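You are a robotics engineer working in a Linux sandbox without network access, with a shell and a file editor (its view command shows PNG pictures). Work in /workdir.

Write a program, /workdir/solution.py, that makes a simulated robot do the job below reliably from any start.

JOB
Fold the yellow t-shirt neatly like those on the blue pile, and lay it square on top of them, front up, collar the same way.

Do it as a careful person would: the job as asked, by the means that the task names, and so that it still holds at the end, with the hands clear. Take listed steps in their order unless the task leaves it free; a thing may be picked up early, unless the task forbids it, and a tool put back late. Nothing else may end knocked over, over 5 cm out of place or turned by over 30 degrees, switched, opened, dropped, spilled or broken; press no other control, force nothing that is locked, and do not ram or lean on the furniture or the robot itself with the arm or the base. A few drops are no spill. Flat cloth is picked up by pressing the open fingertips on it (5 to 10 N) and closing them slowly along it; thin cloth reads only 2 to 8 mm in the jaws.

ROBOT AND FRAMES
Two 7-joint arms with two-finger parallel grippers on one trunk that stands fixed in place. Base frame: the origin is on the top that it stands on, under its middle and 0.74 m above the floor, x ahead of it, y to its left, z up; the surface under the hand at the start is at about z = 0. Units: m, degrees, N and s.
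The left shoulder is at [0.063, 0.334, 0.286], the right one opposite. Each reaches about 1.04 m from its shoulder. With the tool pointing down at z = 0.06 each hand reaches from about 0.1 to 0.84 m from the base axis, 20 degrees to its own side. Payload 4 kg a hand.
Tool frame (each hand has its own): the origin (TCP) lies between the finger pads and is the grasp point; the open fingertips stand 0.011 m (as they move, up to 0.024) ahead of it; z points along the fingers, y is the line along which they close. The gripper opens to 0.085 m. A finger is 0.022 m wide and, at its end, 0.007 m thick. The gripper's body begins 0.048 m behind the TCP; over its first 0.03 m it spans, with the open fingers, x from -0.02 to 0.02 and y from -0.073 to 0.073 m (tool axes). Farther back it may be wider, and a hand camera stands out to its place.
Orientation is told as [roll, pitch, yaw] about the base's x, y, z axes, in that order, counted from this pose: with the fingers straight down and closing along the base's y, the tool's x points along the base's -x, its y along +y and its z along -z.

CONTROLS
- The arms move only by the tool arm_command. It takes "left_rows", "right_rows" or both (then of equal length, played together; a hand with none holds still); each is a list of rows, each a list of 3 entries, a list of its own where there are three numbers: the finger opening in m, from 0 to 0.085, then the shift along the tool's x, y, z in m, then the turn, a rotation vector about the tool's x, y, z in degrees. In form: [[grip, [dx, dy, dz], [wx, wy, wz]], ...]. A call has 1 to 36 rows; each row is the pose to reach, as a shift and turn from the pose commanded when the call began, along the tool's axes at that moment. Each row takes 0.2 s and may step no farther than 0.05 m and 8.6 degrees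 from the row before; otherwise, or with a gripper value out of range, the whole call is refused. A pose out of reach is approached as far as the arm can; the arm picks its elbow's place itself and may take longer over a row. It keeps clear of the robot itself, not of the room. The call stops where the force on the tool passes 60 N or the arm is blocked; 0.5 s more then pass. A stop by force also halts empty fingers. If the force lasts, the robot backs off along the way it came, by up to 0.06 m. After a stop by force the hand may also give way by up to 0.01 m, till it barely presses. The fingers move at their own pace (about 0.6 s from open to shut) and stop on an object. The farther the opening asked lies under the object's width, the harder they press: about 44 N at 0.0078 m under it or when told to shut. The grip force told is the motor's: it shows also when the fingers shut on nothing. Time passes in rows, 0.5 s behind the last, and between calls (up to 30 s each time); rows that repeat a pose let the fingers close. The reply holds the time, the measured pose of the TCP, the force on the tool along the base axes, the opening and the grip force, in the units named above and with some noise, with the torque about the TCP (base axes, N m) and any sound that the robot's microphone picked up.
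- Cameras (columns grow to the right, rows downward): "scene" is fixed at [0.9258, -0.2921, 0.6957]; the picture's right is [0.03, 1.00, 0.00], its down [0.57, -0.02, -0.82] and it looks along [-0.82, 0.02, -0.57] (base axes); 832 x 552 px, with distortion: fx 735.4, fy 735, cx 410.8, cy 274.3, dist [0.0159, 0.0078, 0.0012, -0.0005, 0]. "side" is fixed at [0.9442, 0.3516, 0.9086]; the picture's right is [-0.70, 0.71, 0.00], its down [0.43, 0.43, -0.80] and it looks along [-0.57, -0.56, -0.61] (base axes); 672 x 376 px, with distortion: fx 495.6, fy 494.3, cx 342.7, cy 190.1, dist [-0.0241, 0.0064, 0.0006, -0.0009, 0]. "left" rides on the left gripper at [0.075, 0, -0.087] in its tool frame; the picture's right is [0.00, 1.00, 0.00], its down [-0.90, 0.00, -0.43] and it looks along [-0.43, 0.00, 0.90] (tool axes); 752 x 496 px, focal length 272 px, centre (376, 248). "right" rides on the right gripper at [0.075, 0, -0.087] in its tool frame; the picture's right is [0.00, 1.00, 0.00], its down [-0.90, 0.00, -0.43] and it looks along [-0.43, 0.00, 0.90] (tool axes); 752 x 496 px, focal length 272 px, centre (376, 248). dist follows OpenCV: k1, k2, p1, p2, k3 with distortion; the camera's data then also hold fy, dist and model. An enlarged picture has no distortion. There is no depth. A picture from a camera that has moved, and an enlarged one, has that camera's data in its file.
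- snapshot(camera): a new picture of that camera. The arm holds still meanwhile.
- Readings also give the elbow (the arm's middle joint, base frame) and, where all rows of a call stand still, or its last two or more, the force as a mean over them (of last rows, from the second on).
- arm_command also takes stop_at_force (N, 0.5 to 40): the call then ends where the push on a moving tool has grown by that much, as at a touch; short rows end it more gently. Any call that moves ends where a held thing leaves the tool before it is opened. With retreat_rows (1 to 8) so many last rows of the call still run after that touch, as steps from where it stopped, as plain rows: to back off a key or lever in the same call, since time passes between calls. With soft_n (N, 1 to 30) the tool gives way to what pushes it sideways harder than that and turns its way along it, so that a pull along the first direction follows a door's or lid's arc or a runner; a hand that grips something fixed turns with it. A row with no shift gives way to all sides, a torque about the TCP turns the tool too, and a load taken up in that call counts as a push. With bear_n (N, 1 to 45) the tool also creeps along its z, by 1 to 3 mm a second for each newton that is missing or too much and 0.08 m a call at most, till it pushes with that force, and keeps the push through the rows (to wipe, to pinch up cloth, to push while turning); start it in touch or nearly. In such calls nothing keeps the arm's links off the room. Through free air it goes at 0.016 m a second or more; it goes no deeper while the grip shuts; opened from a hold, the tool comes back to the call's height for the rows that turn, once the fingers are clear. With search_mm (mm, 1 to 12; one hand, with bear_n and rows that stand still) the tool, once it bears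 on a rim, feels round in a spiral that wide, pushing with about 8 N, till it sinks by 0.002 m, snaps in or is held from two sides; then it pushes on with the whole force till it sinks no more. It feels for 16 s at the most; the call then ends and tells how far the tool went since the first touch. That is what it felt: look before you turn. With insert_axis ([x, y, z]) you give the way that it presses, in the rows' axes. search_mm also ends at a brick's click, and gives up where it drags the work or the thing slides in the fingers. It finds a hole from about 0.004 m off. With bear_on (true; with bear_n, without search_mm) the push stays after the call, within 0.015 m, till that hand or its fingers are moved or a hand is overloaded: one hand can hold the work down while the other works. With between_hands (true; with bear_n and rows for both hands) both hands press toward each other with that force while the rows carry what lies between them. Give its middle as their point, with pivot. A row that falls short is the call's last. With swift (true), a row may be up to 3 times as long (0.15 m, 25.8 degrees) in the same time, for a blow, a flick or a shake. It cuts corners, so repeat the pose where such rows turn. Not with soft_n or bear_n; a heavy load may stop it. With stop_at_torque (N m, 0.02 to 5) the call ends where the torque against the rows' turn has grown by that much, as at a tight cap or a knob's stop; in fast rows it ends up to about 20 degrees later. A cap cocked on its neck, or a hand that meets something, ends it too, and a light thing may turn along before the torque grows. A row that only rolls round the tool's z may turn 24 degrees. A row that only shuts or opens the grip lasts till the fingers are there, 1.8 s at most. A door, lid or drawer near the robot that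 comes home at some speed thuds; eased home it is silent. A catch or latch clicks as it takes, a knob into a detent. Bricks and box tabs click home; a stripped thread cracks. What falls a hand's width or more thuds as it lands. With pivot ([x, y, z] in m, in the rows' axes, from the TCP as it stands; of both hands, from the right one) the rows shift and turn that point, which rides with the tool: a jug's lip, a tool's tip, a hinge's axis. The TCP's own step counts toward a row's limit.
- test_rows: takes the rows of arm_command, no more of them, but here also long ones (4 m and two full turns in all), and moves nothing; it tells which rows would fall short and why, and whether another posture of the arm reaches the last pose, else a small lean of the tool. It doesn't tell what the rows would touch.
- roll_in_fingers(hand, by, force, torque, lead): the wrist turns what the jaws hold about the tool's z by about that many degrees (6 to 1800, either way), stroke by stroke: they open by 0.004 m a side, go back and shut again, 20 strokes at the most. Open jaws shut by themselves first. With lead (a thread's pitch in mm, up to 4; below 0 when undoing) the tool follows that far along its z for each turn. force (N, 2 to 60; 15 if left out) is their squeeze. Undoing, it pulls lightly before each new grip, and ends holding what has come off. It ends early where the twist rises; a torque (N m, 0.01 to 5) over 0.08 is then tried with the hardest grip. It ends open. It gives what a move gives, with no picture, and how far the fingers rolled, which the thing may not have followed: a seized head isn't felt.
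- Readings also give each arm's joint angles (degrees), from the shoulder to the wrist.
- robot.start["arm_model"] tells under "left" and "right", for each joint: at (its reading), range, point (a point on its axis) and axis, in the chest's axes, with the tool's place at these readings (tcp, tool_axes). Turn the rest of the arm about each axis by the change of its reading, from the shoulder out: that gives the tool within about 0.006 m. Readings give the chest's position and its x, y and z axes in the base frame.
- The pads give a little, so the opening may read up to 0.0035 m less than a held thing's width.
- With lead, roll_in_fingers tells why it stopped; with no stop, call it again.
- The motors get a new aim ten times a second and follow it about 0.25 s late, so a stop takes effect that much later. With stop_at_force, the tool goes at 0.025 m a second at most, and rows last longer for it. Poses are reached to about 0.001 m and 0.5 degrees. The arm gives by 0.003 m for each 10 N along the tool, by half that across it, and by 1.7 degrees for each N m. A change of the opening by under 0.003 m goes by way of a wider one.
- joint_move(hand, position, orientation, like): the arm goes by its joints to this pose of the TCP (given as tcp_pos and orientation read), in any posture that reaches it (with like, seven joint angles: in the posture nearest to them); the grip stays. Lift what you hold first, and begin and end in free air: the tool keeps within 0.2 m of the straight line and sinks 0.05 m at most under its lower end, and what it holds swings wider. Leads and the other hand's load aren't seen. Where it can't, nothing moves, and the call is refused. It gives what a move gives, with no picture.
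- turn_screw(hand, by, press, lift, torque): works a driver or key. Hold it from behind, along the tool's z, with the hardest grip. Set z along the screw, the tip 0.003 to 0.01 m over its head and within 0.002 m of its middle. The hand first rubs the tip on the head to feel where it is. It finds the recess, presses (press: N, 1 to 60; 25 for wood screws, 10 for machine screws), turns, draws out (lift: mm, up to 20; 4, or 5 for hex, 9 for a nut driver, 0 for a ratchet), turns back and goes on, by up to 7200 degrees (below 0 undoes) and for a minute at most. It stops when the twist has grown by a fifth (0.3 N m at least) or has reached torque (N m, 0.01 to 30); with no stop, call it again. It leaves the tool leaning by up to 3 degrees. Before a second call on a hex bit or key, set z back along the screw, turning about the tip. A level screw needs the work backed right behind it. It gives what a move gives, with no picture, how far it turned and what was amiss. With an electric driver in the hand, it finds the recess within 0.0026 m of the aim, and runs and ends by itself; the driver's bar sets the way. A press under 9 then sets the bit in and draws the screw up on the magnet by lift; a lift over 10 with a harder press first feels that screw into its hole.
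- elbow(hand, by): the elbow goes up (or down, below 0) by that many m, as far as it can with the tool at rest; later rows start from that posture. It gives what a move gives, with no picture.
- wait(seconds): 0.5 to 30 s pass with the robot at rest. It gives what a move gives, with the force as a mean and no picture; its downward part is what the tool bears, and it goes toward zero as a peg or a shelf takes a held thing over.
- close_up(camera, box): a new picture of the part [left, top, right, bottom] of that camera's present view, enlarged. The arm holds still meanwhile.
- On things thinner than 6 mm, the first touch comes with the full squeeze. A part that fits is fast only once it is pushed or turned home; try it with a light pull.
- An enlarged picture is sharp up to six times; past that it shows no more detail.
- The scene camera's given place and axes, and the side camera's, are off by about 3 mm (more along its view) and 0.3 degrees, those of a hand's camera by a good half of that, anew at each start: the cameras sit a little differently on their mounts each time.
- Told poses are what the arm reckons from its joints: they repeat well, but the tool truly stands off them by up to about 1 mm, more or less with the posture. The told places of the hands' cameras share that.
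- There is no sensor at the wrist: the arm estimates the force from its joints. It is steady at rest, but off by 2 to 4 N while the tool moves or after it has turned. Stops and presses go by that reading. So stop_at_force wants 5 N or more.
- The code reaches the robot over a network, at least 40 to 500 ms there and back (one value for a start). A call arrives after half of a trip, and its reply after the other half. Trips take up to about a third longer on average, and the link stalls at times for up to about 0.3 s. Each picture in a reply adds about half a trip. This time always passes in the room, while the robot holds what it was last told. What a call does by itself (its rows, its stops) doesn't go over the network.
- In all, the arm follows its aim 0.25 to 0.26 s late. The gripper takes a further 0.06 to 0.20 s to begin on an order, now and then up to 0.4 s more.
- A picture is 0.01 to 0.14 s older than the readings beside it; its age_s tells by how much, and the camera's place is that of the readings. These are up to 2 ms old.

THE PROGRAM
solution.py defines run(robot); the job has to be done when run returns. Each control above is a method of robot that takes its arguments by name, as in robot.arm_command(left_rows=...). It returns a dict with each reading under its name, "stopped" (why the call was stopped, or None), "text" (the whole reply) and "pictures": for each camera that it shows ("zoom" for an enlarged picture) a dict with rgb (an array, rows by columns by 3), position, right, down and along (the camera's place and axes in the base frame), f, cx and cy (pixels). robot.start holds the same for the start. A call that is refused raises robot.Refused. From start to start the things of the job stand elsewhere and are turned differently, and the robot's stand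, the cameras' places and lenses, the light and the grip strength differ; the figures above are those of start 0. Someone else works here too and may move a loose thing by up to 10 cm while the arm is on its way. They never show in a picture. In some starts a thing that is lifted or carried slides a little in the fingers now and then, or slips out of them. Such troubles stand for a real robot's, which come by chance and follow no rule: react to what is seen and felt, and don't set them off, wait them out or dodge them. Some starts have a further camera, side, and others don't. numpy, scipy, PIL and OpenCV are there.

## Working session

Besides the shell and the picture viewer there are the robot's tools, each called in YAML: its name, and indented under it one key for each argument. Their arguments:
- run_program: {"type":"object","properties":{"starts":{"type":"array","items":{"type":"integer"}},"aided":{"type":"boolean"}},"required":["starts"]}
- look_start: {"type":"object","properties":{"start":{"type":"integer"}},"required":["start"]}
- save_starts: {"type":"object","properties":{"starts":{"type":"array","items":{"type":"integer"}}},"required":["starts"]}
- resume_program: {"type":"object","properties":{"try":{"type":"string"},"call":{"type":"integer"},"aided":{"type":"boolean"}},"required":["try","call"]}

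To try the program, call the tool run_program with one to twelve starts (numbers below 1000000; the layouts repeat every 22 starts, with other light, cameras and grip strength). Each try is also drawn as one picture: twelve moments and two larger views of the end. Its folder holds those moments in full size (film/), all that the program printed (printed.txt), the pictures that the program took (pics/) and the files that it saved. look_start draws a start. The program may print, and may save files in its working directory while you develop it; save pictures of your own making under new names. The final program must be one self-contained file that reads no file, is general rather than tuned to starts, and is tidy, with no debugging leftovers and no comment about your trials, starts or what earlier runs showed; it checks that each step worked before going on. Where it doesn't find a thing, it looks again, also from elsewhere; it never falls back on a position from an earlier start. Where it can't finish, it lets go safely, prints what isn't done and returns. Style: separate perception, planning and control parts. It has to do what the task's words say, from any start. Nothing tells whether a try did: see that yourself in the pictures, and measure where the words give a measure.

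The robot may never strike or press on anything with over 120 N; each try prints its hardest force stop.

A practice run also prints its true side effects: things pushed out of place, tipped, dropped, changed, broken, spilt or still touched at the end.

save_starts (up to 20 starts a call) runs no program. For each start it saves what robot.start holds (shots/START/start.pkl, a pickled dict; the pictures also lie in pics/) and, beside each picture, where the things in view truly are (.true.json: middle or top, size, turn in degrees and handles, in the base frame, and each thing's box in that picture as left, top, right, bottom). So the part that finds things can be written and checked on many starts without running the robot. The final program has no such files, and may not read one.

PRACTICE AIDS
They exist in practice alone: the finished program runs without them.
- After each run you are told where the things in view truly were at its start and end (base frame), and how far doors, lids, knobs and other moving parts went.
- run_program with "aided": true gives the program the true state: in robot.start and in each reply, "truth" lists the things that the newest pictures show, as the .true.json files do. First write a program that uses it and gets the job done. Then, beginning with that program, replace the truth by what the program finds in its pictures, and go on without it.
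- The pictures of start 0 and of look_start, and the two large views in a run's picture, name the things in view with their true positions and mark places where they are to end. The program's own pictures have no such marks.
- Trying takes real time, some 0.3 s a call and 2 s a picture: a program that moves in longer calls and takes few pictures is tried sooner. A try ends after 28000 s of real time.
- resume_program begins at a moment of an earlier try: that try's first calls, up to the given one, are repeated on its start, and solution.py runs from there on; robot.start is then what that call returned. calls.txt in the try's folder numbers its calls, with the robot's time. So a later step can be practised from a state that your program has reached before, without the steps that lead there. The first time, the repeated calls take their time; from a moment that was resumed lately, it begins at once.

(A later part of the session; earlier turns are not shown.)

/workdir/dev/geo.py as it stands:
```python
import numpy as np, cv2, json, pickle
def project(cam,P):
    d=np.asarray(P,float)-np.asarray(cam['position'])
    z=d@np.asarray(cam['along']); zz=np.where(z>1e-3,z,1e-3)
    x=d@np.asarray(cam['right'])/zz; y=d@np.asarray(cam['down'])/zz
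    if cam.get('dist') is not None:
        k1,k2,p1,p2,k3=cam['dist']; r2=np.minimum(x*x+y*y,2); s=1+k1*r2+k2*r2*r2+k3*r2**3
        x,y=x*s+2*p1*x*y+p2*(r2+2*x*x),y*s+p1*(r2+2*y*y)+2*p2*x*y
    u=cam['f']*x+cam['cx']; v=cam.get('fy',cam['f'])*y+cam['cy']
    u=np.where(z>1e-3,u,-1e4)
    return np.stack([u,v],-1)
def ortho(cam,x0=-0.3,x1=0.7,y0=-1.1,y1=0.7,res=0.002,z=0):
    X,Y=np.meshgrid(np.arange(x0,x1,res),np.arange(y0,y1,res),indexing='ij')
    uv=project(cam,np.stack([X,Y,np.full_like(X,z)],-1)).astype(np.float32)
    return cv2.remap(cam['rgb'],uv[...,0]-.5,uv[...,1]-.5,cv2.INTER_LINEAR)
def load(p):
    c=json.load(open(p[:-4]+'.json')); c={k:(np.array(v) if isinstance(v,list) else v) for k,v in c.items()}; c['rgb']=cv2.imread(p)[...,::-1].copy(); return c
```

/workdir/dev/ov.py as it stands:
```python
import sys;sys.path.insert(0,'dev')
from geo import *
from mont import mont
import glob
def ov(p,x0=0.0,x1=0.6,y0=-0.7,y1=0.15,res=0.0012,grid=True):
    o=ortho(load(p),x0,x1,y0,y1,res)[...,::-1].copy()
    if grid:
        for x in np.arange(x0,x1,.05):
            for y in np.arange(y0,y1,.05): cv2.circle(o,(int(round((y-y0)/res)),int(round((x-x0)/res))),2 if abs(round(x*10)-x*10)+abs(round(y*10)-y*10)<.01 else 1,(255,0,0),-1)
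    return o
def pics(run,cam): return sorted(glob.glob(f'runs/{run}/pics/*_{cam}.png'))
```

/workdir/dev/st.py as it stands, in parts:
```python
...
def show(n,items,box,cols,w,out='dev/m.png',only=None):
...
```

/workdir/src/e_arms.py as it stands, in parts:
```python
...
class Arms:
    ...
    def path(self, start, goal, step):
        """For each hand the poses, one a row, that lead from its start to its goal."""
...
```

```bash
cd /workdir; cat dev/st.py; cat dev/mock.py; cat runs/008_start27/log.txt | cut -c1-220 | head -150; ls runs/008_start27 runs/008_start27/pics runs/008_start27/film
```

```text
"""stage pictures: st(run) -> list of (stage, cam, file)"""
import sys,re,glob,json; sys.path.insert(0,'/workdir/dev'); sys.path.insert(0,'/workdir')
from ov import *
def st(run):
    calls=[l.split() for l in open(f'runs/{run}/calls.txt')]
    times=[float(c[1]) for c in calls if c[3]=='snapshot']
    files=[f for f in sorted(glob.glob(f'runs/{run}/pics/*.png')) if '/000_' not in f]
    L=open(f'runs/{run}/log.txt').read()
    m=re.findall(r'PIC (\w+)',L)
    if not m:
        marks=[(float(t),s) for s,t in re.findall(r'\[(\w+)[^\]]*\] t=([\d.]+)',L)]
        m=[[s for t0,s in marks if t0<=t][-1] for t in times]
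    return [(s,f.split('_')[-1][:-4],f) for s,f in zip(m,files)]
def get(run,stage,cam,i=0):
    f=[f for s,c,f in st(run) if s==stage and c==cam]
    return f[i] if -len(f)<=i<len(f) else None
def runs(n): return sorted([d.split('/')[-1] for d in glob.glob(f'runs/{n:03d}_*')],key=lambda d:int(re.findall(r'\d+',d)[1]))
def show(n,items,box,cols,w,out='dev/m.png',only=None):
    ims=[];lab=[]
    for r in runs(n):
        if only and int(re.findall(r'\d+',r)[1]) not in only: continue
        for it in items:
            f=get(r,*it)
            if f: ims.append(ov(f,*box,res=(box[3]-box[2])/w) if box and it[1] in('left','right') else cv2.imread(f)); lab.append(r[9:]+' '+f.split('/')[-1][:5])
    mont(ims,cols,w,out,lab)
"""Kinematic stand-in for the robot with scripted cloth pictures, to catch coding errors offline."""
import pickle, json, sys, traceback, os, cv2
import numpy as np
from scipy.spatial.transform import Rotation
sys.path.insert(0,'/workdir'); sys.path.insert(0,'/workdir/dev')
import solution as S
from ov import pics, load
DOWN=np.diag([-1.,1,-1])
class Refused(Exception): pass
HALF=[(.16,0),(.16,.245),(.197,.252),(.245,.335),(.15,.405),(.055,.445),(.03,.432)]
SHIRT=np.array(HALF+[(-a,b) for a,b in HALF[::-1]])
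LAY={0:(.52,.125),1:(.47,.125),3:(.47,.275),4:(.42,.075),6:(.52,.025),7:(.52,.325),9:(.47,.275),16:(.42,.125),17:(.42,.175),18:(.47,.275),20:(.47,.025),21:(.47,.225)}
def place(poly,o,ang):
    u=S.unit(ang); return np.array(o)+np.outer(np.array(poly)[:,1],u)-np.outer(np.array(poly)[:,0],S.normal(u))
def rect(w,a,b): return [(-w,a),(w,a),(w,b-.012),(.055,b),(.03,b-.012),(-.03,b-.012),(-.055,b),(-w,b-.012)]
class Mock:
    Refused=Refused
    def __init__(s,n):
        s.n=n; s.E,s.Yp=LAY[n]; s.start=pickle.load(open(f'shots/{n}/start.pkl','rb'))
        s.real={h:[load(p) for p in pics(f'006_start{n}',h)] for h in S.HANDS}
        s.st=dict(s.start); s.t=0; s.count={}; s.worst={}
        s.p={h:np.array(s.start[h+'_tcp_pos']) for h in S.HANDS}
        s.R={h:Rotation.from_euler('xyz',s.start[h+'_orientation'],degrees=True).as_matrix()@DOWN for h in S.HANDS}
        s.g={h:.085 for h in S.HANDS}
        s.C={h:S.Chain(s.start['arm_model'][h],np.array(s.start['chest position'])) for h in S.HANDS}
        s.q={h:s.ik(h)[0] for h in S.HANDS}
    def reply(s,note=''):
        r=dict(s.st); r['clock']=s.t; r['text']=note
        for h in s.p:
            r[h+'_tcp_pos']=s.p[h].tolist(); r[h+'_orientation']=Rotation.from_matrix(s.R[h]@DOWN).as_euler('xyz',degrees=True).tolist(); r[h+'_finger_gap']=max(s.g[h],.008)
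            r[h+'_joint angles']=s.q[h].tolist()
        return r
    def ik(s,h):
        class P: position=s.p[h]; axes=s.R[h]
        return s.C[h].posture(P), s.C[h].residual
    def spheres(s,h):
        p,R,pts,_=s.C[h].forward(s.q[h]); sh=s.C[h].shoulder
        seg=[(sh*[1,1,0],sh,.046),(sh,pts[3],.045),(pts[3],pts[5],.042),(pts[5],p-.1*R[:,2],.042),(p-.07*R[:,2]+.045*R[:,1],p-.07*R[:,2]-.045*R[:,1],.022),(p+R@[.075,-.012,-.095],p+R@[.075,.012,-.095],.02),(p+R@[.055,-.025,-.2],p+R@[.055,.025,-.2],.022)]
        return np.array([[*(a+t*(b-a)),r] for a,b,r in seg for t in np.linspace(0,1,12)])
    def stage(s):
        f=sys._getframe(); out=None
        while f:
            if f.f_code.co_name in STAGES: out=f.f_code.co_name; s.job=f.f_locals['self']
            f=f.f_back
        return out
    def note(s,k,v):
        k=(s.stage(),k); s.worst[k]=min(s.worst.get(k,9),v)
    def arm_command(s,left_rows=None,right_rows=None,swift=False,**k):
        note=''; rows={h:r for h,r in (('left',left_rows),('right',right_rows)) if r}
        p0,R0=dict(s.p),dict(s.R); n=len(left_rows or right_rows); assert n<=36 and all(len(r)==n for r in rows.values())
        for i in range(n):
            for h in rows:
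                g,d,w=rows[h][i]; assert 0<=g<=.085
                p=p0[h]+R0[h]@d; R=R0[h]@Rotation.from_rotvec(w,degrees=True).as_matrix()
                m=3 if swift else 1
                if np.linalg.norm(p-s.p[h])>.05*m or S.angle_between(R,s.R[h])>8.6*m: raise Refused(f'{h} row {i} {np.linalg.norm(p-s.p[h])} {S.angle_between(R,s.R[h])}')
                s.p[h],s.R[h],s.g[h]=p,R,g
                q,e=s.ik(h)
                if e>.002 or abs(q[6]-s.q[h][6])>90: print(f'  {s.n} {s.stage()} IK {h} row {i} {np.round(p,2)} {np.round(q)} {e:.3f}')
                s.q[h]=q
            A,B=s.spheres('left'),s.spheres('right'); AB=np.r_[A[12:],B[12:]]
            s.note('arms',(np.linalg.norm(A[:,None,:3]-B[None,:,:3],axis=2)-A[:,None,3]-B[None,:,3]).min())
            s.note('pole',(np.linalg.norm(AB[:,:2],axis=1)-AB[:,3]).min()-.015)
            s.note('bracket',(np.linalg.norm(AB[:,:3]-np.clip(AB[:,:3],[-.05,-.03,0],[.075,.03,.09]),axis=1)-AB[:,3]).min())
            s.note('table',(AB[:,2]-AB[:,3]).min())
        s.t+=.2*n+.7
        return s.reply(note)
    def joint_move(s,hand,position,orientation,like=None):
        s.p[hand]=np.array(position); s.R[hand]=Rotation.from_euler('xyz',orientation,degrees=True).as_matrix()@DOWN; s.t+=8; s.q[hand]=s.ik(hand)[0]
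        return s.reply()
    def elbow(s,hand,by): return s.reply()
    def snapshot(s,camera):
        s.t+=.3; r=s.reply(); st=s.stage()
        if camera not in S.HANDS: return r
        s.count[st]=c=s.count.get(st,0)+1
        if st=='take_sleeve' and camera=='right': r['pictures']={camera:s.real['right'][-1]}; return r
        p,R=s.p[camera],s.R[camera]
        pic=dict(position=p+R@[.075,0,-.087],right=R@[0,1,0],down=R@[-.902,0,-.431],along=R@[-.431,0,.902],f=272,cx=376,cy=248)
        im=np.full((496,752,3),150,np.uint8)
        v,u=np.indices((496,752)); g=S.unproject(pic,np.c_[u.ravel(),v.ravel()],0).reshape(496,752,2); im[g[...,0]<s.E]=205
        def draw(P,z,col):
            P=np.concatenate([np.linspace(a,b,8) for a,b in zip(P,np.roll(P,-1,0))])
            cv2.fillPoly(im,[np.int32(np.clip(S.project(pic,np.c_[P,np.full(len(P),z)]),-2e4,2e4)*16)],col,shift=4)
        draw(place(rect(.0925,-.1145,.1145),(s.E-.18,s.Yp),181),.032,(55,70,120))
        Y=(205,160,55); w=s.job.place; kite=[(0,.22),(.03,.29),(0,.32),(-.03,.29)]
        if st=='spread' and c<3: P=SHIRT.copy(); P[:,1]=np.clip(P[:,1],.17,.37); draw(place(P,(w.middle[0]+.28,w.end-.33),180),.004,Y)
        elif st in('spread','turn_over'): o=(s.E-.05,w.middle[1]); draw(place(SHIRT,o,175),.004,Y); draw(place(kite,o,175),.004,(200,60,50))
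        elif st in('fold_near_side','fold_far_side'):
            P=SHIRT.copy(); P[:,0]=np.maximum(P[:,0],-.09)
            draw(place(P,w.far_side.point(.03 if (c,st)==(1,'fold_near_side') else 0,0),S.heading(w.far_side.up)),.004,Y)
        elif st=='fold_in_half':
            if c==1: s.o=s.job.expected-(0,.2225)
            draw(place(rect(.095,0,.445),s.o,90),.008,Y)
        elif st=='lay_on_pile': draw(place(rect(.095,.22,.445),s.o,90),.012,Y)
        elif st=='check': o=(s.E-.18+.33,s.Yp); draw(place(rect(.095,.22,.445),o,180),.052,Y); draw(place(kite,o,180),.052,(200,60,50))
        pic['rgb']=im; r['pictures']={camera:pic}
        if s.save: cv2.imwrite(f'/tmp/mk/{s.t:06.1f}_{st}.png',im[...,::-1])
        return r
STAGES='survey take_sleeve spread turn_over fold_near_side fold_far_side fold_in_half lay_on_pile check let_go'.split()
if __name__=='__main__':
    os.system('rm -rf /tmp/mk log.txt; mkdir -p /tmp/mk')
    for n in [int(a) for a in sys.argv[1:]] or LAY:
        m=Mock(n); m.save=len(sys.argv)==2; S.run(m)
        print(n,'t=%.0f'%m.t,{k:round(v,3) for k,v in m.worst.items() if v<.03})
variant (0.06, 0.021, 10, 0.001)
===== survey
[survey/swing swing] t=8.8 wall=11
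    l [0.36 0.2  0.38] yaw 180 [-5.  0.] F [-2.9, 1.5, 0.0] gap 0.0852 0.1 q [ 23   5   2  88  -2  92 -21] err 0.0004
    r [ 0.47  -0.588  0.278] yaw 0 [0. 0.] F [-0.1, 0.0, 0.7] gap 0.0852 0.0 q [ -14   27   30   80  -13   77 -136] err 0.0000
[survey/swing swing] t=16.2 wall=23
    l [0.36 0.2  0.38] yaw 180 [-5.  0.] F [-2.4, 2.2, -0.8] gap 0.0852 0.0 q [ 23   5   2  88  -2  92 -21] err 0.0005
    r [ 0.36 -0.3   0.42] yaw 180 [-3.  0.] F [-3.1, 2.8, -5.4] gap 0.0852 0.0 q [ 3  0 -2 86  0 97 -5] err 0.0006
    truth {'centre': [0.334, -0.189, 0.035], 'corners': [[0.22, -0.197, 0.001], [0.329, -0.304, 0.002], [0.423, -0.2, 0.002], [0.321, -0.074, 0.011]], 'top_z': 0.117, 'own_corners': [[0.378, -0.202, 0.003], [0.343, -0.18
    truth {'centre': [0.334, -0.189, 0.035], 'corners': [[0.22, -0.197, 0.001], [0.329, -0.304, 0.002], [0.423, -0.2, 0.002], [0.321, -0.074, 0.011]], 'top_z': 0.117, 'own_corners': [[0.378, -0.202, 0.003], [0.343, -0.18
[survey/view rows 5] t=19.5 wall=32
    l [0.316 0.001 0.42 ] yaw 180 [0. 0.] F [-3.3, 2.3, 0.5] gap 0.0852 0.1 q [ 45  15 -10  69   2  97 -54] err 0.0011
    r [ 0.36 -0.35  0.33] yaw 180 [0. 0.] F [-3.0, 3.3, -4.3] gap 0.0852 0.1 q [ -1  -1   3 103   0  78   4] err 0.0007
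    truth {'centre': [0.334, -0.189, 0.035], 'corners': [[0.22, -0.197, 0.001], [0.329, -0.304, 0.002], [0.423, -0.2, 0.002], [0.321, -0.074, 0.011]], 'top_z': 0.117, 'own_corners': [[0.378, -0.202, 0.003], [0.343, -0.18
[survey/view rows 6] t=22.5 wall=38
    l [0.357 0.229 0.33 ] yaw 180 [0. 0.] F [-3.7, 2.5, -2.1] gap 0.0852 0.2 q [ 21   1   2 101   0  78 -18] err 0.0011
    r [ 0.36 -0.3   0.33] yaw 180 [0. 0.] F [-4.3, 1.6, -3.9] gap 0.0852 0.1 q [  3  -1  -2 103   0  78  -5] err 0.0001
    truth {'centre': [0.334, -0.189, 0.035], 'corners': [[0.22, -0.197, 0.001], [0.329, -0.304, 0.002], [0.423, -0.2, 0.002], [0.321, -0.074, 0.011]], 'top_z': 0.117, 'own_corners': [[0.378, -0.202, 0.003], [0.343, -0.18
edge [0.52, 0.518, 0.52, 0.518, 0.518] pile Box(centre=array([0.343, 0.227]), up=array([-1.   , -0.018]), length=0.22521760570927546, width=0.18416933894120782, height=0.04553884517213139)
===== take_sleeve
[take_sleeve/find_shirt/view rows 4] t=25.1 wall=43
    l [0.36 0.17 0.33] yaw 180 [0. 0.] F [-3.8, 2.1, -0.3] gap 0.0852 0.0 q [ 26   5  -2  98   0  78 -28] err 0.0004
    r [ 0.363 -0.18   0.419] yaw 180 [0. 0.] F [-2.4, 1.7, -5.2] gap 0.0852 0.0 q [ 15   4 -12  82   1  94 -27] err 0.0009
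    truth {'centre': [0.334, -0.189, 0.035], 'corners': [[0.22, -0.197, 0.001], [0.329, -0.304, 0.002], [0.423, -0.2, 0.002], [0.321, -0.074, 0.011]], 'top_z': 0.117, 'own_corners': [[0.378, -0.202, 0.003], [0.343, -0.18
[take_sleeve/find_shirt/look/view rows 3] t=26.6 wall=47
    l [0.36 0.16 0.33] yaw 180 [0. 0.] F [-3.1, 4.0, -1.4] gap 0.0852 0.1 q [ 27   5  -2  97   0  78 -29] err 0.0001
    r [ 0.344 -0.19   0.281] yaw 180 [0. 0.] F [-4.3, 3.1, -4.7] gap 0.0852 0.1 q [ 14   4 -13 108   1  69 -27] err 0.0006
    truth {'centre': [0.334, -0.189, 0.035], 'corners': [[0.22, -0.197, 0.001], [0.329, -0.304, 0.002], [0.423, -0.2, 0.002], [0.321, -0.074, 0.011]], 'top_z': 0.117, 'own_corners': [[0.378, -0.202, 0.003], [0.343, -0.18
cuff Cuff(tip=array([ 0.311, -0.299]), along=array([0.986, 0.169]), out=array([ 0.169, -0.986]), score=0.4681989954821587)
pinch {'right': Pinch(point=array([ 0.329, -0.282]), out=-80.27795619942701, yaw=189.72204380057298, lean=array([-0., -0.]), level=0.0, opening=0.04)}
[take_sleeve/pinch rows 4] t=28.3 wall=51
    l [0.36  0.161 0.33 ] yaw 180 [0. 0.] F [-2.9, 2.7, -1.1] gap 0.0852 0.0 q [ 27   5  -2  97   0  78 -29] err 0.0005
    r [ 0.328 -0.282  0.124] yaw 190 [-0. -0.] F [-4.2, 2.5, -4.6] gap 0.0399 0.1 q [  3  14  -7 133   3  34  -3] err 0.0004
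    truth {'centre': [0.334, -0.189, 0.035], 'corners': [[0.22, -0.197, 0.001], [0.329, -0.304, 0.002], [0.423, -0.2, 0.002], [0.321, -0.074, 0.011]], 'top_z': 0.117, 'own_corners': [[0.378, -0.202, 0.003], [0.343, -0.18
    changed 0.0166 seen 0.9616
[take_sleeve/pinch rows 6] t=31.2 wall=103
    l [0.36  0.161 0.33 ] yaw 180 [0. 0.] F [-3.0, 2.1, -1.5] gap 0.0852 0.0 q [ 27   5  -2  97   0  78 -29] err 0.0005
    r [ 0.329 -0.281  0.027] yaw 190 [-0. -0.] F [-4.6, 3.4, 3.3] gap 0.0041 21.0 q [  8  31  -3 139   7  10  -8] err 0.0031
[take_sleeve/locate_pile/view rows 2] t=33.0 wall=144
    l [0.358 0.226 0.38 ] yaw 180 [0. 0.] F [-3.1, 2.8, -0.1] gap 0.0852 0.0 q [ 21   0   2  93   0  87 -19] err 0.0005
    r [ 0.329 -0.281  0.027] yaw 190 [-0. -0.] F [-4.9, 2.7, 3.9] gap 0.0041 20.6 q [  8  31  -3 139   7  10  -8] err 0.0031
    truth {'centre': [0.335, -0.192, 0.033], 'corners': [[0.222, -0.199, 0.001], [0.384, -0.297, 0.008], [0.424, -0.2, 0.002], [0.322, -0.074, 0.011]], 'top_z': 0.105, 'own_corners': [[0.379, -0.203, 0.003], [0.343, -0.1
pile Box(centre=array([0.343, 0.227]), up=array([-1.   , -0.019]), length=0.22510548306463857, width=0.186719560391279, height=0.04553884517213139)
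[take_sleeve/carry rows 31] t=41.1 wall=335
    l [0.361 0.38  0.33 ] yaw 180 [0. 0.] F [-3.8, 2.3, -0.5] gap 0.0852 0.0 q [  6  -1  16 103   0  78   9] err 0.0008
    r [ 0.349 -0.419  0.06 ] yaw 90 [0. 0.] F [-4.0, 1.4, -3.9] gap 0.0036 20.9 q [ -8  26  12 133 -15  22 -57] err 0.0010
===== spread
[spread/view rows 9] t=44.3 wall=400
    l [ 0.363 -0.029  0.251] yaw 180 [0. 0.] F [-2.9, 2.2, -1.6] gap 0.0852 0.0 q [ 44  25  -9  85   4  70 -53] err 0.0012
    r [ 0.349 -0.419  0.06 ] yaw 90 [0. 0.] F [-3.0, 2.0, -1.4] gap 0.0036 20.3 q [ -8  26  12 133 -15  22 -57] err 0.0010
    truth {'centre': [0.345, -0.225, 0.013], 'corners': [[0.309, -0.426, 0.017], [0.357, -0.44, 0.035], [0.443, -0.025, 0.01], [0.315, -0.02, 0.002]], 'top_z': 0.05, 'own_corners': [[0.289, -0.156, 0.017], [0.308, -0.029
far cuff Cuff(tip=array([ 0.436, -0.022]), along=array([-0.977,  0.215]), out=array([0.215, 0.977]), score=-inf)
pinch {'left': Pinch(point=array([ 0.413, -0.031]), out=77.58791482073214, yaw=167.58791482073212, lean=array([0., 0.]), level=0.0, opening=0.04)}
[spread/pinch rows 3] t=46.6 wall=448
    l [ 0.413 -0.031  0.124] yaw 168 [0. 0.] F [-2.5, 3.5, -1.5] gap 0.0408 0.0 q [ 40  38  -8  89   6  54 -38] err 0.0004
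    r [ 0.349 -0.419  0.06 ] yaw 90 [0. 0.] F [-3.4, 0.8, -1.8] gap 0.0036 20.5 q [ -8  26  12 133 -15  22 -57] err 0.0010
    truth {'centre': [0.345, -0.225, 0.013], 'corners': [[0.309, -0.426, 0.017], [0.357, -0.44, 0.035], [0.443, -0.025, 0.01], [0.315, -0.02, 0.002]], 'top_z': 0.05, 'own_corners': [[0.289, -0.156, 0.017], [0.308, -0.029
    changed 0.0082 seen 0.9712
[spread/pinch rows 6] t=48.7 wall=491
    l [ 0.414 -0.033  0.027] yaw 168 [0. 0.] F [-3.7, 2.0, 2.9] gap 0.0027 21.2 q [ 41  47  -7  94   8  40 -39] err 0.0034
    r [ 0.349 -0.419  0.06 ] yaw 90 [0. 0.] F [-2.8, 1.0, -2.5] gap 0.0036 20.3 q [ -8  26  12 133 -15  22 -57] err 0.0011
[spread/carry rows 21] t=54.5 wall=625
    l [0.248 0.03  0.201] yaw 180 [  0. -28.] F [-2.7, 1.5, 1.7] gap 0.0027 20.5 q [ 20   5 -20 132 -40  30  -7] err 0.0009
    r [ 0.248 -0.39   0.2  ] yaw 90 [-1.  0.] F [-2.2, 2.4, -2.8] gap 0.0036 20.8 q [  5  -7  21 135   3  53 -76] err 0.0005
[spread/release rows 4] t=56.6 wall=665
    l [0.248 0.03  0.201] yaw 180 [  0. -28.] F [-2.9, 2.4, 1.1] gap 0.0027 20.3 q [ 20   5 -20 132 -40  30  -7] err 0.0009
    r [ 0.248 -0.39   0.31 ] yaw 90 [-1.  0.] F [-2.1, 1.7, -3.4] gap 0.0396 0.1 q [  5 -16  16 118   4  78 -80] err 0.0005
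===== turn_over
[turn_over/view rows 11] t=59.5 wall=722
    l [0.248 0.03  0.201] yaw 180 [  0. -28.] F [-2.8, 2.9, 0.6] gap 0.0027 20.9 q [ 20   5 -20 132 -40  30  -7] err 0.0009
    r [ 0.444 -0.18   0.28 ] yaw 180 [0. 0.] F [-4.8, 2.2, -5.2] gap 0.0848 0.1 q [ 21  16   0  93   0  71 -21] err 0.0009
    truth {'centre': [0.296, -0.151, 0.033], 'corners': [[0.231, -0.351, 0.009], [0.386, -0.356, 0.002], [0.486, -0.066, 0.002], [0.244, 0.025, 0.16]], 'top_z': 0.197, 'own_corners': [[0.386, -0.356, 0.002], [0.484, -0.0
hem [Side(corner=array([ 0.384, -0.353]), up=array([-0.94,  0.34]), out=array([-0.34, -0.94])), Side(corner=array([ 0.486, -0.061]), up=array([-0.94,  0.34]), out=array([0.34, 0.94]))]
pinch {'right': Pinch(point=array([ 0.463, -0.068]), out=70.12393360634093, yaw=160.12393360634093, lean=array([0., 0.]), level=0.0, opening=0.04)}
[turn_over/pinch rows 5] t=61.5 wall=756
    l [0.248 0.03  0.201] yaw 180 [  0. -28.] F [-3.0, 3.6, 0.7] gap 0.0027 20.8 q [ 20   5 -20 132 -40  30  -7] err 0.0010
    r [ 0.464 -0.068  0.124] yaw 160 [0. 0.] F [-2.6, 1.5, -4.5] gap 0.0405 0.1 q [ 36  34   5  95  -4  51 -49] err 0.0009
    truth {'centre': [0.296, -0.151, 0.033], 'corners': [[0.231, -0.351, 0.009], [0.386, -0.356, 0.002], [0.486, -0.066, 0.002], [0.244, 0.025, 0.16]], 'top_z': 0.197, 'own_corners': [[0.386, -0.356, 0.002], [0.484, -0.0
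    changed 0.0235 seen 0.9552
[turn_over/pinch rows 6] t=63.5 wall=795
    l [0.248 0.03  0.201] yaw 180 [  0. -28.] F [-3.2, 3.4, 0.6] gap 0.0027 21.0 q [ 20   5 -20 132 -40  30  -7] err 0.0009
    r [ 0.464 -0.068  0.026] yaw 160 [0. 0.] F [-3.8, 0.9, 2.6] gap 0.0032 20.8 q [ 36  44   4  99  -5  37 -48] err 0.0027
[turn_over/carry rows 27] t=70.0 wall=940
    l [ 0.182 -0.135  0.22 ] yaw 90 [ -8. -28.] F [-1.6, 1.8, 0.5] gap 0.0024 21.1 q [ 38  19 -32 113 -17  29  37] err 0.0010
    r [ 0.223 -0.438  0.145] yaw 90 [-1.  1.] F [-3.0, 1.1, -3.5] gap 0.0032 20.9 q [ -1   1  34 142  -1  38 -54] err 0.0003
===== fold_near_side
    truth {'centre': [0.288, -0.246, 0.045], 'corners': [[0.215, -0.459, 0.112], [0.422, -0.468, 0.009], [0.506, -0.136, 0.008], [0.213, -0.067, 0.046]], 'top_z': 0.223, 'own_corners': [[0.422, -0.468, 0.009], [0.224, -0
side Side(corner=array([ 0.422, -0.466]), up=array([0.064, 0.998]), out=array([ 0.998, -0.064])) want Side(corner=array([ 0.436, -0.46 ]), up=array([0., 1.]), out=array([ 1., -0.]))
drag -0.0147 0.0046
[fold_near_side/carry rows 10] t=73.0 wall=1008
    l [ 0.321 -0.13   0.036] yaw 56 [ -5. -10.] F [-2.4, 1.0, 3.2] gap 0.0024 20.1 q [ 40  48 -24  95  13  35  58] err 0.0008
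    r [ 0.223 -0.433  0.036] yaw 86 [-10.   6.] F [-2.1, 2.2, -3.6] gap 0.0032 20.9 q [-16  31  22 142 -28  23 -30] err 0.0008
[fold_near_side/release rows 4] t=75.7 wall=1038
    l [ 0.336 -0.131  0.145] yaw 56 [ -5. -10.] F [-0.2, 2.2, 0.7] gap 0.0405 0.1 q [ 37  39 -27  88   9  51  61] err 0.0007
    r [ 0.238 -0.435  0.146] yaw 86 [-10.   6.] F [-2.1, 1.6, -3.6] gap 0.0399 0.0 q [  1  12  38 133  -8  50 -51] err 0.0007
===== fold_far_side
[fold_far_side/look/view rows 15] t=79.3 wall=1044
    l [0.36  0.113 0.329] yaw 180 [0. 0.] F [-3.1, 1.3, -1.6] gap 0.0852 0.0 q [ 37   8   1  93   0  78 -35] err 0.0008
    r [ 0.362 -0.237  0.421] yaw 180 [0. 0.] F [-4.3, 2.3, -4.5] gap 0.0848 0.2 q [ 29   0  12  86   0  94 -17] err 0.0007
    truth {'centre': [0.297, -0.245, 0.006], 'corners': [[0.182, -0.08, 0.016], [0.177, -0.464, 0.01], [0.421, -0.469, 0.008], [0.498, -0.128, 0.008]], 'top_z': 0.032, 'own_corners': [[0.421, -0.469, 0.008], [0.233, -0.4
side Side(corner=array([ 0.422, -0.465]), up=array([0.034, 0.999]), out=array([ 0.999, -0.034])) want Side(corner=array([ 0.436, -0.46 ]), up=array([0., 1.]), out=array([ 1., -0.]))
cuff Cuff(tip=array([ 0.503, -0.13 ]), along=array([-0.471, -0.882]), out=array([ 0.882, -0.471]), score=0.2644739280385424) (0.23032550506613156, 0.3372987787877388) half widths [0.089 0.092 0.092 0.088 0.087 0.089 0.09
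pinch {'left': Pinch(point=array([ 0.482, -0.142]), out=-28.076815166591967, yaw=61.923184833408015, lean=array([0., 0.]), level=0.0, opening=0.04), 'right': Pinch(point=array([ 0.408, -0.445]), out=-1.9552756479795947, 
[fold_far_side/pinch rows 15] t=84.1 wall=1053
    l [ 0.481 -0.141  0.123] yaw 62 [0. 0.] F [-1.3, 1.8, 0.0] gap 0.0408 0.1 q [ 40  55 -20  56  17  71  60] err 0.0009
    r [ 0.409 -0.444  0.124] yaw 88 [0. 0.] F [-2.5, 1.4, -2.7] gap 0.0399 0.1 q [  5  25  31 118 -19  42 -54] err 0.0010
    truth {'centre': [0.297, -0.245, 0.006], 'corners': [[0.182, -0.08, 0.016], [0.177, -0.464, 0.01], [0.421, -0.469, 0.008], [0.498, -0.128, 0.008]], 'top_z': 0.032, 'own_corners': [[0.421, -0.469, 0.008], [0.233, -0.4
    changed 0.0528 seen 1.0
[fold_far_side/pinch rows 6] t=86.2 wall=1078
    l [ 0.481 -0.142  0.026] yaw 62 [0. 0.] F [-2.0, 0.9, 4.0] gap 0.0041 20.6 q [ 40  62 -19  61  19  61  59] err 0.0026
    r [ 0.409 -0.445  0.026] yaw 88 [0. 0.] F [-2.7, 1.7, 3.8] gap 0.0027 21.0 q [ -3  37  21 122 -30  26 -45] err 0.0021
[fold_far_side/carry rows 13] t=89.5 wall=1133
    l [ 0.301 -0.135  0.039] yaw 116 [0. 0.] F [-2.6, 2.5, 0.9] gap 0.0041 20.6 q [58 47 -7 89  7 45 -4] err 0.0009
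    r [ 0.364 -0.439  0.04 ] yaw 90 [0. 0.] F [-1.9, 2.0, -2.4] gap 0.0027 21.1 q [ -4  32  21 130 -29  22 -41] err 0.0010
[fold_far_side/release rows 4] t=91.4 wall=1157
    l [ 0.286 -0.134  0.15 ] yaw 116 [0. 0.] F [-2.6, 2.9, -0.6] gap 0.0399 0.2 q [59 37 -9 85  6 59 -4] err 0.0004
    r [ 0.349 -0.439  0.151] yaw 90 [0. 0.] F [-2.5, 1.7, -3.9] gap 0.0399 0.0 q [  8  15  35 126 -12  42 -55] err 0.0014
===== fold_in_half
[fold_in_half/look/view rows 11] t=94.4 wall=1163
    l [0.36  0.113 0.33 ] yaw 180 [0. 0.] F [-4.2, 2.3, -0.5] gap 0.0852 0.1 q [ 42   8   8  93  -1  79 -34] err 0.0005
    r [ 0.336 -0.236  0.33 ] yaw 180 [0. 0.] F [-2.8, 0.4, -4.9] gap 0.0852 0.1 q [ 32  -2  12 105   0  78 -19] err 0.0008
    truth {'centre': [0.327, -0.246, 0.009], 'corners': [[0.241, -0.072, 0.017], [0.252, -0.474, 0.012], [0.41, -0.466, 0.014], [0.403, -0.066, 0.011]], 'top_z': 0.033, 'own_corners': [[0.365, -0.459, 0.017], [0.308, -0.
strip Box(centre=array([ 0.325, -0.261]), up=array([-0.025,  1.   ]), length=0.40803294824291314, width=0.17304698416662906, height=0.0) [0.014 0.007 0.002 0.002]
pinch {'left': Pinch(point=array([ 0.264, -0.453]), out=-178.59217418319653, yaw=91.40782581680347, lean=array([  0.737, -29.991]), level=0.001, opening=0.04), 'right': Pinch(point=array([ 0.392, -0.452]), out=-88.592174
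[fold_in_half/pinch rows 13] t=98.7 wall=1171
    l [ 0.265 -0.446  0.128] yaw 91 [  1. -30.] F [-2.1, 2.1, -0.4] gap 0.0396 0.0 q [ 66  60 -15  51   6  41  14] err 0.0006
    r [ 0.394 -0.451  0.126] yaw 181 [-8. -0.] F [-3.0, 3.1, -4.1] gap 0.0399 0.1 q [  2  27  26 113 -11  51  32] err 0.0006
    truth {'centre': [0.327, -0.246, 0.009], 'corners': [[0.241, -0.072, 0.017], [0.252, -0.474, 0.012], [0.41, -0.466, 0.014], [0.403, -0.066, 0.011]], 'top_z': 0.033, 'own_corners': [[0.365, -0.459, 0.017], [0.308, -0.
    changed 0.0256 seen 1.0
[fold_in_half/pinch rows 6] t=100.8 wall=1183
    l [ 0.265 -0.446  0.03 ] yaw 91 [  1. -30.] F [-0.6, 2.8, 2.8] gap 0.0036 20.6 q [ 66  67 -14  55   7  30  15] err 0.0027
    r [ 0.394 -0.45   0.027] yaw 181 [-8. -0.] F [-3.7, 3.5, -0.3] gap 0.0041 20.5 q [ -3  39  20 117 -17  35  36] err 0.0017
[fold_in_half/carry rows 24] t=106.3 wall=1250
    l [ 0.256 -0.07   0.049] yaw 271 [  0. -20.] F [-0.5, 2.1, 0.8] gap 0.0036 20.8 q [ 57  34   0 124 -67  11 -83] err 0.0015
    r [ 0.386 -0.074  0.049] yaw 181 [-8. -0.] F [-5.9, 0.8, -3.7] gap 0.0041 21.3 q [ 45  40  15 105 -19  45 -17] err 0.0005
[fold_in_half/release rows 4] t=109.1 wall=1273
    l [ 0.256 -0.055  0.159] yaw 271 [  0. -20.] F [-1.1, 2.4, 0.1] gap 0.0396 0.1 q [  74   19   24  121  -40   31 -111] err 0.0011
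    r [ 0.386 -0.059  0.159] yaw 181 [-8. -0.] F [-3.5, 3.4, -4.7] gap 0.0399 0.1 q [ 49  30  19  98 -15  62 -23] err 0.0009
===== lay_on_pile
[lay_on_pile/locate_pile/view rows 13] t=112.4 wall=1278
    l [0.358 0.227 0.38 ] yaw 180 [0. 0.] F [-4.5, 2.6, -0.3] gap 0.0852 0.1 q [ 54  -1  35  94   0  87 -19] err 0.0005
    r [ 0.36  -0.3    0.329] yaw 180 [0. 0.] F [-3.1, 2.9, -4.1] gap 0.0852 0.0 q [ 34  -2  28 104   1  78  -6] err 0.0009
    truth {'centre': [0.315, -0.15, 0.015], 'corners': [[0.203, -0.062, 0.016], [0.219, -0.233, 0.018], [0.392, -0.236, 0.02], [0.388, -0.023, 0.011]], 'top_z': 0.051, 'own_corners': [[0.348, -0.023, 0.011], [0.23, -0.06
pile Box(centre=array([0.343, 0.229]), up=array([-0.999, -0.039]), length=0.2258141268522347, width=0.1877692668138236, height=0.04553884517213139)
[lay_on_pile/look/view rows 4] t=114.8 wall=1283
    l [0.361 0.191 0.33 ] yaw 180 [0. 0.] F [-2.0, 3.1, -0.3] gap 0.0852 0.1 q [ 55   3  32 100  -2  78 -22] err 0.0007
    r [ 0.338 -0.16   0.28 ] yaw 180 [0. 0.] F [-4.1, 2.2, -5.4] gap 0.0852 0.1 q [ 45   4  15 108  -1  68 -30] err 0.0011
    truth {'centre': [0.315, -0.15, 0.015], 'corners': [[0.203, -0.062, 0.016], [0.219, -0.233, 0.018], [0.392, -0.236, 0.02], [0.388, -0.023, 0.011]], 'top_z': 0.051, 'own_corners': [[0.348, -0.023, 0.011], [0.23, -0.06
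bundle Box(centre=array([ 0.306, -0.145]), up=array([0.028, 1.   ]), length=0.18956326880768828, width=0.2070536901915323, height=0.0) [0.033 0.001 0.004 0.004]
    truth {'centre': [0.315, -0.15, 0.015], 'corners': [[0.203, -0.062, 0.016], [0.219, -0.233, 0.018], [0.392, -0.236, 0.02], [0.388, -0.023, 0.011]], 'top_z': 0.051, 'own_corners': [[0.348, -0.023, 0.011], [0.23, -0.06
runs/008_start27:
calls.txt
film
film.png
log.txt
pics
printed.txt
solution.py

runs/008_start27/film:
00_0s.png
01_16s.png
02_28s.png
03_47s.png
04_60s.png
05_76s.png
06_90s.png
07_101s.png
08_112s.png
09_124s.png
10_132s.png
11_138s.png

runs/008_start27/pics:
000_left.json
000_left.png
000_right.json
000_right.png
000_scene.json
000_scene.png
000_side.json
000_side.png
005_right.json
005_right.png
006_left.json
006_left.png
008_left.json
008_left.png
011_left.json
011_left.png
013_right.json
013_right.png
015_right.json
015_right.png
018_right.json
018_right.png
021_left.json
021_left.png
025_left.json
025_left.png
028_left.json
028_left.png
034_right.json
034_right.png
037_right.json
037_right.png
041_left.json
041_left.png
046_right.json
046_right.png
049_right.json
049_right.png
055_right.json
055_right.png
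058_right.json
058_right.png
066_left.json
066_left.png
068_right.json
068_right.png
069_scene.json
069_scene.png
071_right.json
071_right.png
075_scene.json
075_scene.png
076_left.json
076_left.png
077_right.json
077_right.png
082_left.json
082_left.png
083_scene.json
083_scene.png
```

View /workdir/start0/pics/000_scene.png

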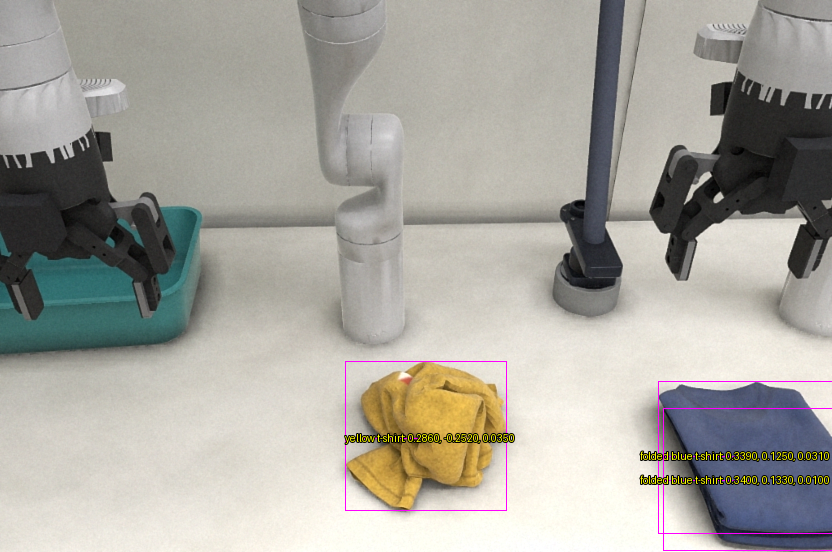

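View /workdir/runs/008_start27/film.png

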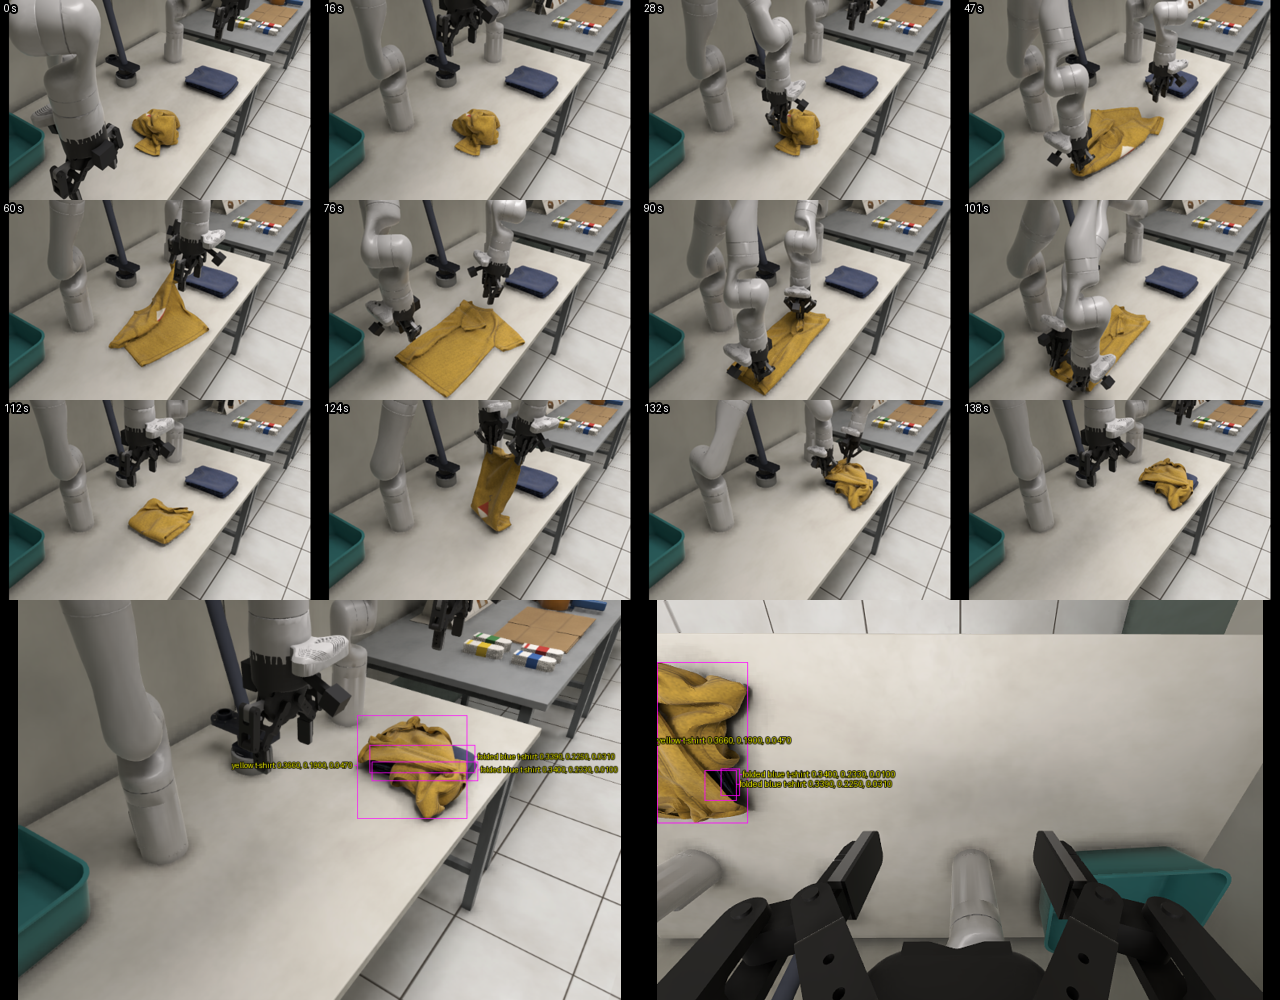

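```bash
cd /workdir; cat dev/ov.py dev/mont.py; grep truth runs/008_start27/log.txt | tail -9 | head -6; cat runs/008_start27/calls.txt | awk '{print}' | cut -c1-60 | paste - - - | column -t | head -30
```

```text
import sys;sys.path.insert(0,'dev')
from geo import *
from mont import mont
import glob
def ov(p,x0=0.0,x1=0.6,y0=-0.7,y1=0.15,res=0.0012,grid=True):
    o=ortho(load(p),x0,x1,y0,y1,res)[...,::-1].copy()
    if grid:
        for x in np.arange(x0,x1,.05):
            for y in np.arange(y0,y1,.05): cv2.circle(o,(int(round((y-y0)/res)),int(round((x-x0)/res))),2 if abs(round(x*10)-x*10)+abs(round(y*10)-y*10)<.01 else 1,(255,0,0),-1)
    return o
def pics(run,cam): return sorted(glob.glob(f'runs/{run}/pics/*_{cam}.png'))
import sys,cv2,numpy as np
def mont(files,cols,w,out,labels=None):
    ims=[]
    for i,f in enumerate(files):
        im=cv2.imread(f) if isinstance(f,str) else f
        im=cv2.resize(im,(w,int(im.shape[0]*w/im.shape[1])),interpolation=cv2.INTER_AREA)
        lab=labels[i] if labels else (f.split('/')[-1][:-4] if isinstance(f,str) else str(i))
        cv2.putText(im,lab,(3,14),0,0.5,(0,0,255),1)
        ims.append(im)
    h=max(i.shape[0] for i in ims)
    rows=(len(ims)+cols-1)//cols
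    M=np.zeros((rows*h,cols*w,3),np.uint8)
    for i,im in enumerate(ims):
        r,c=divmod(i,cols); M[r*h:r*h+im.shape[0],c*w:c*w+w]=im
    cv2.imwrite(out,M)
if __name__=='__main__':
    mont(sys.argv[4:],int(sys.argv[2]),int(sys.argv[3]),sys.argv[1])
    truth {'centre': [0.315, -0.15, 0.015], 'corners': [[0.203, -0.062, 0.016], [0.219, -0.233, 0.018], [0.392, -0.236, 0.02], [0.388, -0.023, 0.011]], 'top_z': 0.051, 'own_corners': [[0.348, -0.023, 0.011], [0.23, -0.061, 0.002], [0.386, -0.161, 0.005], [0.307, -0.126, 0.025]], 'lies_open': 0.27, 'neck': [0.326, -0.066, 0.002]}
    truth {'centre': [0.315, -0.15, 0.015], 'corners': [[0.203, -0.062, 0.016], [0.219, -0.233, 0.018], [0.392, -0.236, 0.02], [0.388, -0.023, 0.011]], 'top_z': 0.051, 'own_corners': [[0.348, -0.023, 0.011], [0.23, -0.061, 0.002], [0.386, -0.161, 0.005], [0.307, -0.126, 0.025]], 'lies_open': 0.27, 'neck': [0.326, -0.066, 0.002]}
    truth {'centre': [0.315, -0.15, 0.015], 'corners': [[0.203, -0.062, 0.016], [0.219, -0.233, 0.018], [0.392, -0.236, 0.02], [0.388, -0.023, 0.011]], 'top_z': 0.051, 'own_corners': [[0.348, -0.023, 0.011], [0.23, -0.061, 0.002], [0.386, -0.161, 0.005], [0.307, -0.126, 0.025]], 'lies_open': 0.27, 'neck': [0.326, -0.066, 0.002]}
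    truth {'centre': [0.315, -0.15, 0.015], 'corners': [[0.203, -0.062, 0.016], [0.219, -0.233, 0.018], [0.392, -0.236, 0.02], [0.388, -0.023, 0.011]], 'top_z': 0.051, 'own_corners': [[0.348, -0.023, 0.011], [0.23, -0.061, 0.002], [0.386, -0.161, 0.005], [0.307, -0.126, 0.025]], 'lies_open': 0.27, 'neck': [0.326, -0.066, 0.002]}
    truth {'centre': [0.331, -0.086, 0.114], 'corners': [[0.23, -0.102, 0.029], [0.39, -0.16, 0.042], [0.422, -0.044, 0.289], [0.248, 0.001, 0.26]], 'top_z': 0.315, 'own_corners': [[0.42, -0.055, 0.287], [0.271, -0.014, 0.25], [0.374, -0.147, 0.02], [0.293, -0.088, 0.019]], 'lies_open': 0.15, 'neck': [0.335, -0.047, 0.002]}
    truth {'centre': [0.331, -0.086, 0.114], 'corners': [[0.23, -0.103, 0.029], [0.39, -0.16, 0.041], [0.422, -0.045, 0.289], [0.248, 0.001, 0.26]], 'top_z': 0.314, 'own_corners': [[0.42, -0.055, 0.287], [0.271, -0.014, 0.249], [0.374, -0.148, 0.02], [0.293, -0.088, 0.019]], 'lies_open': 0.15, 'neck': [0.335, -0.047, 0.002]}bash: column: command not found
```

```bash
cd /workdir; python3 -c "
import sys; sys.path.insert(0,'dev')
from st import *
show(8,[('fold_far_side','right',0),('fold_in_half','right',0),('lay_on_pile','right',0)],(0.1,0.56,-0.6,0.03),4,400)
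"
```

```text
(no output)
```

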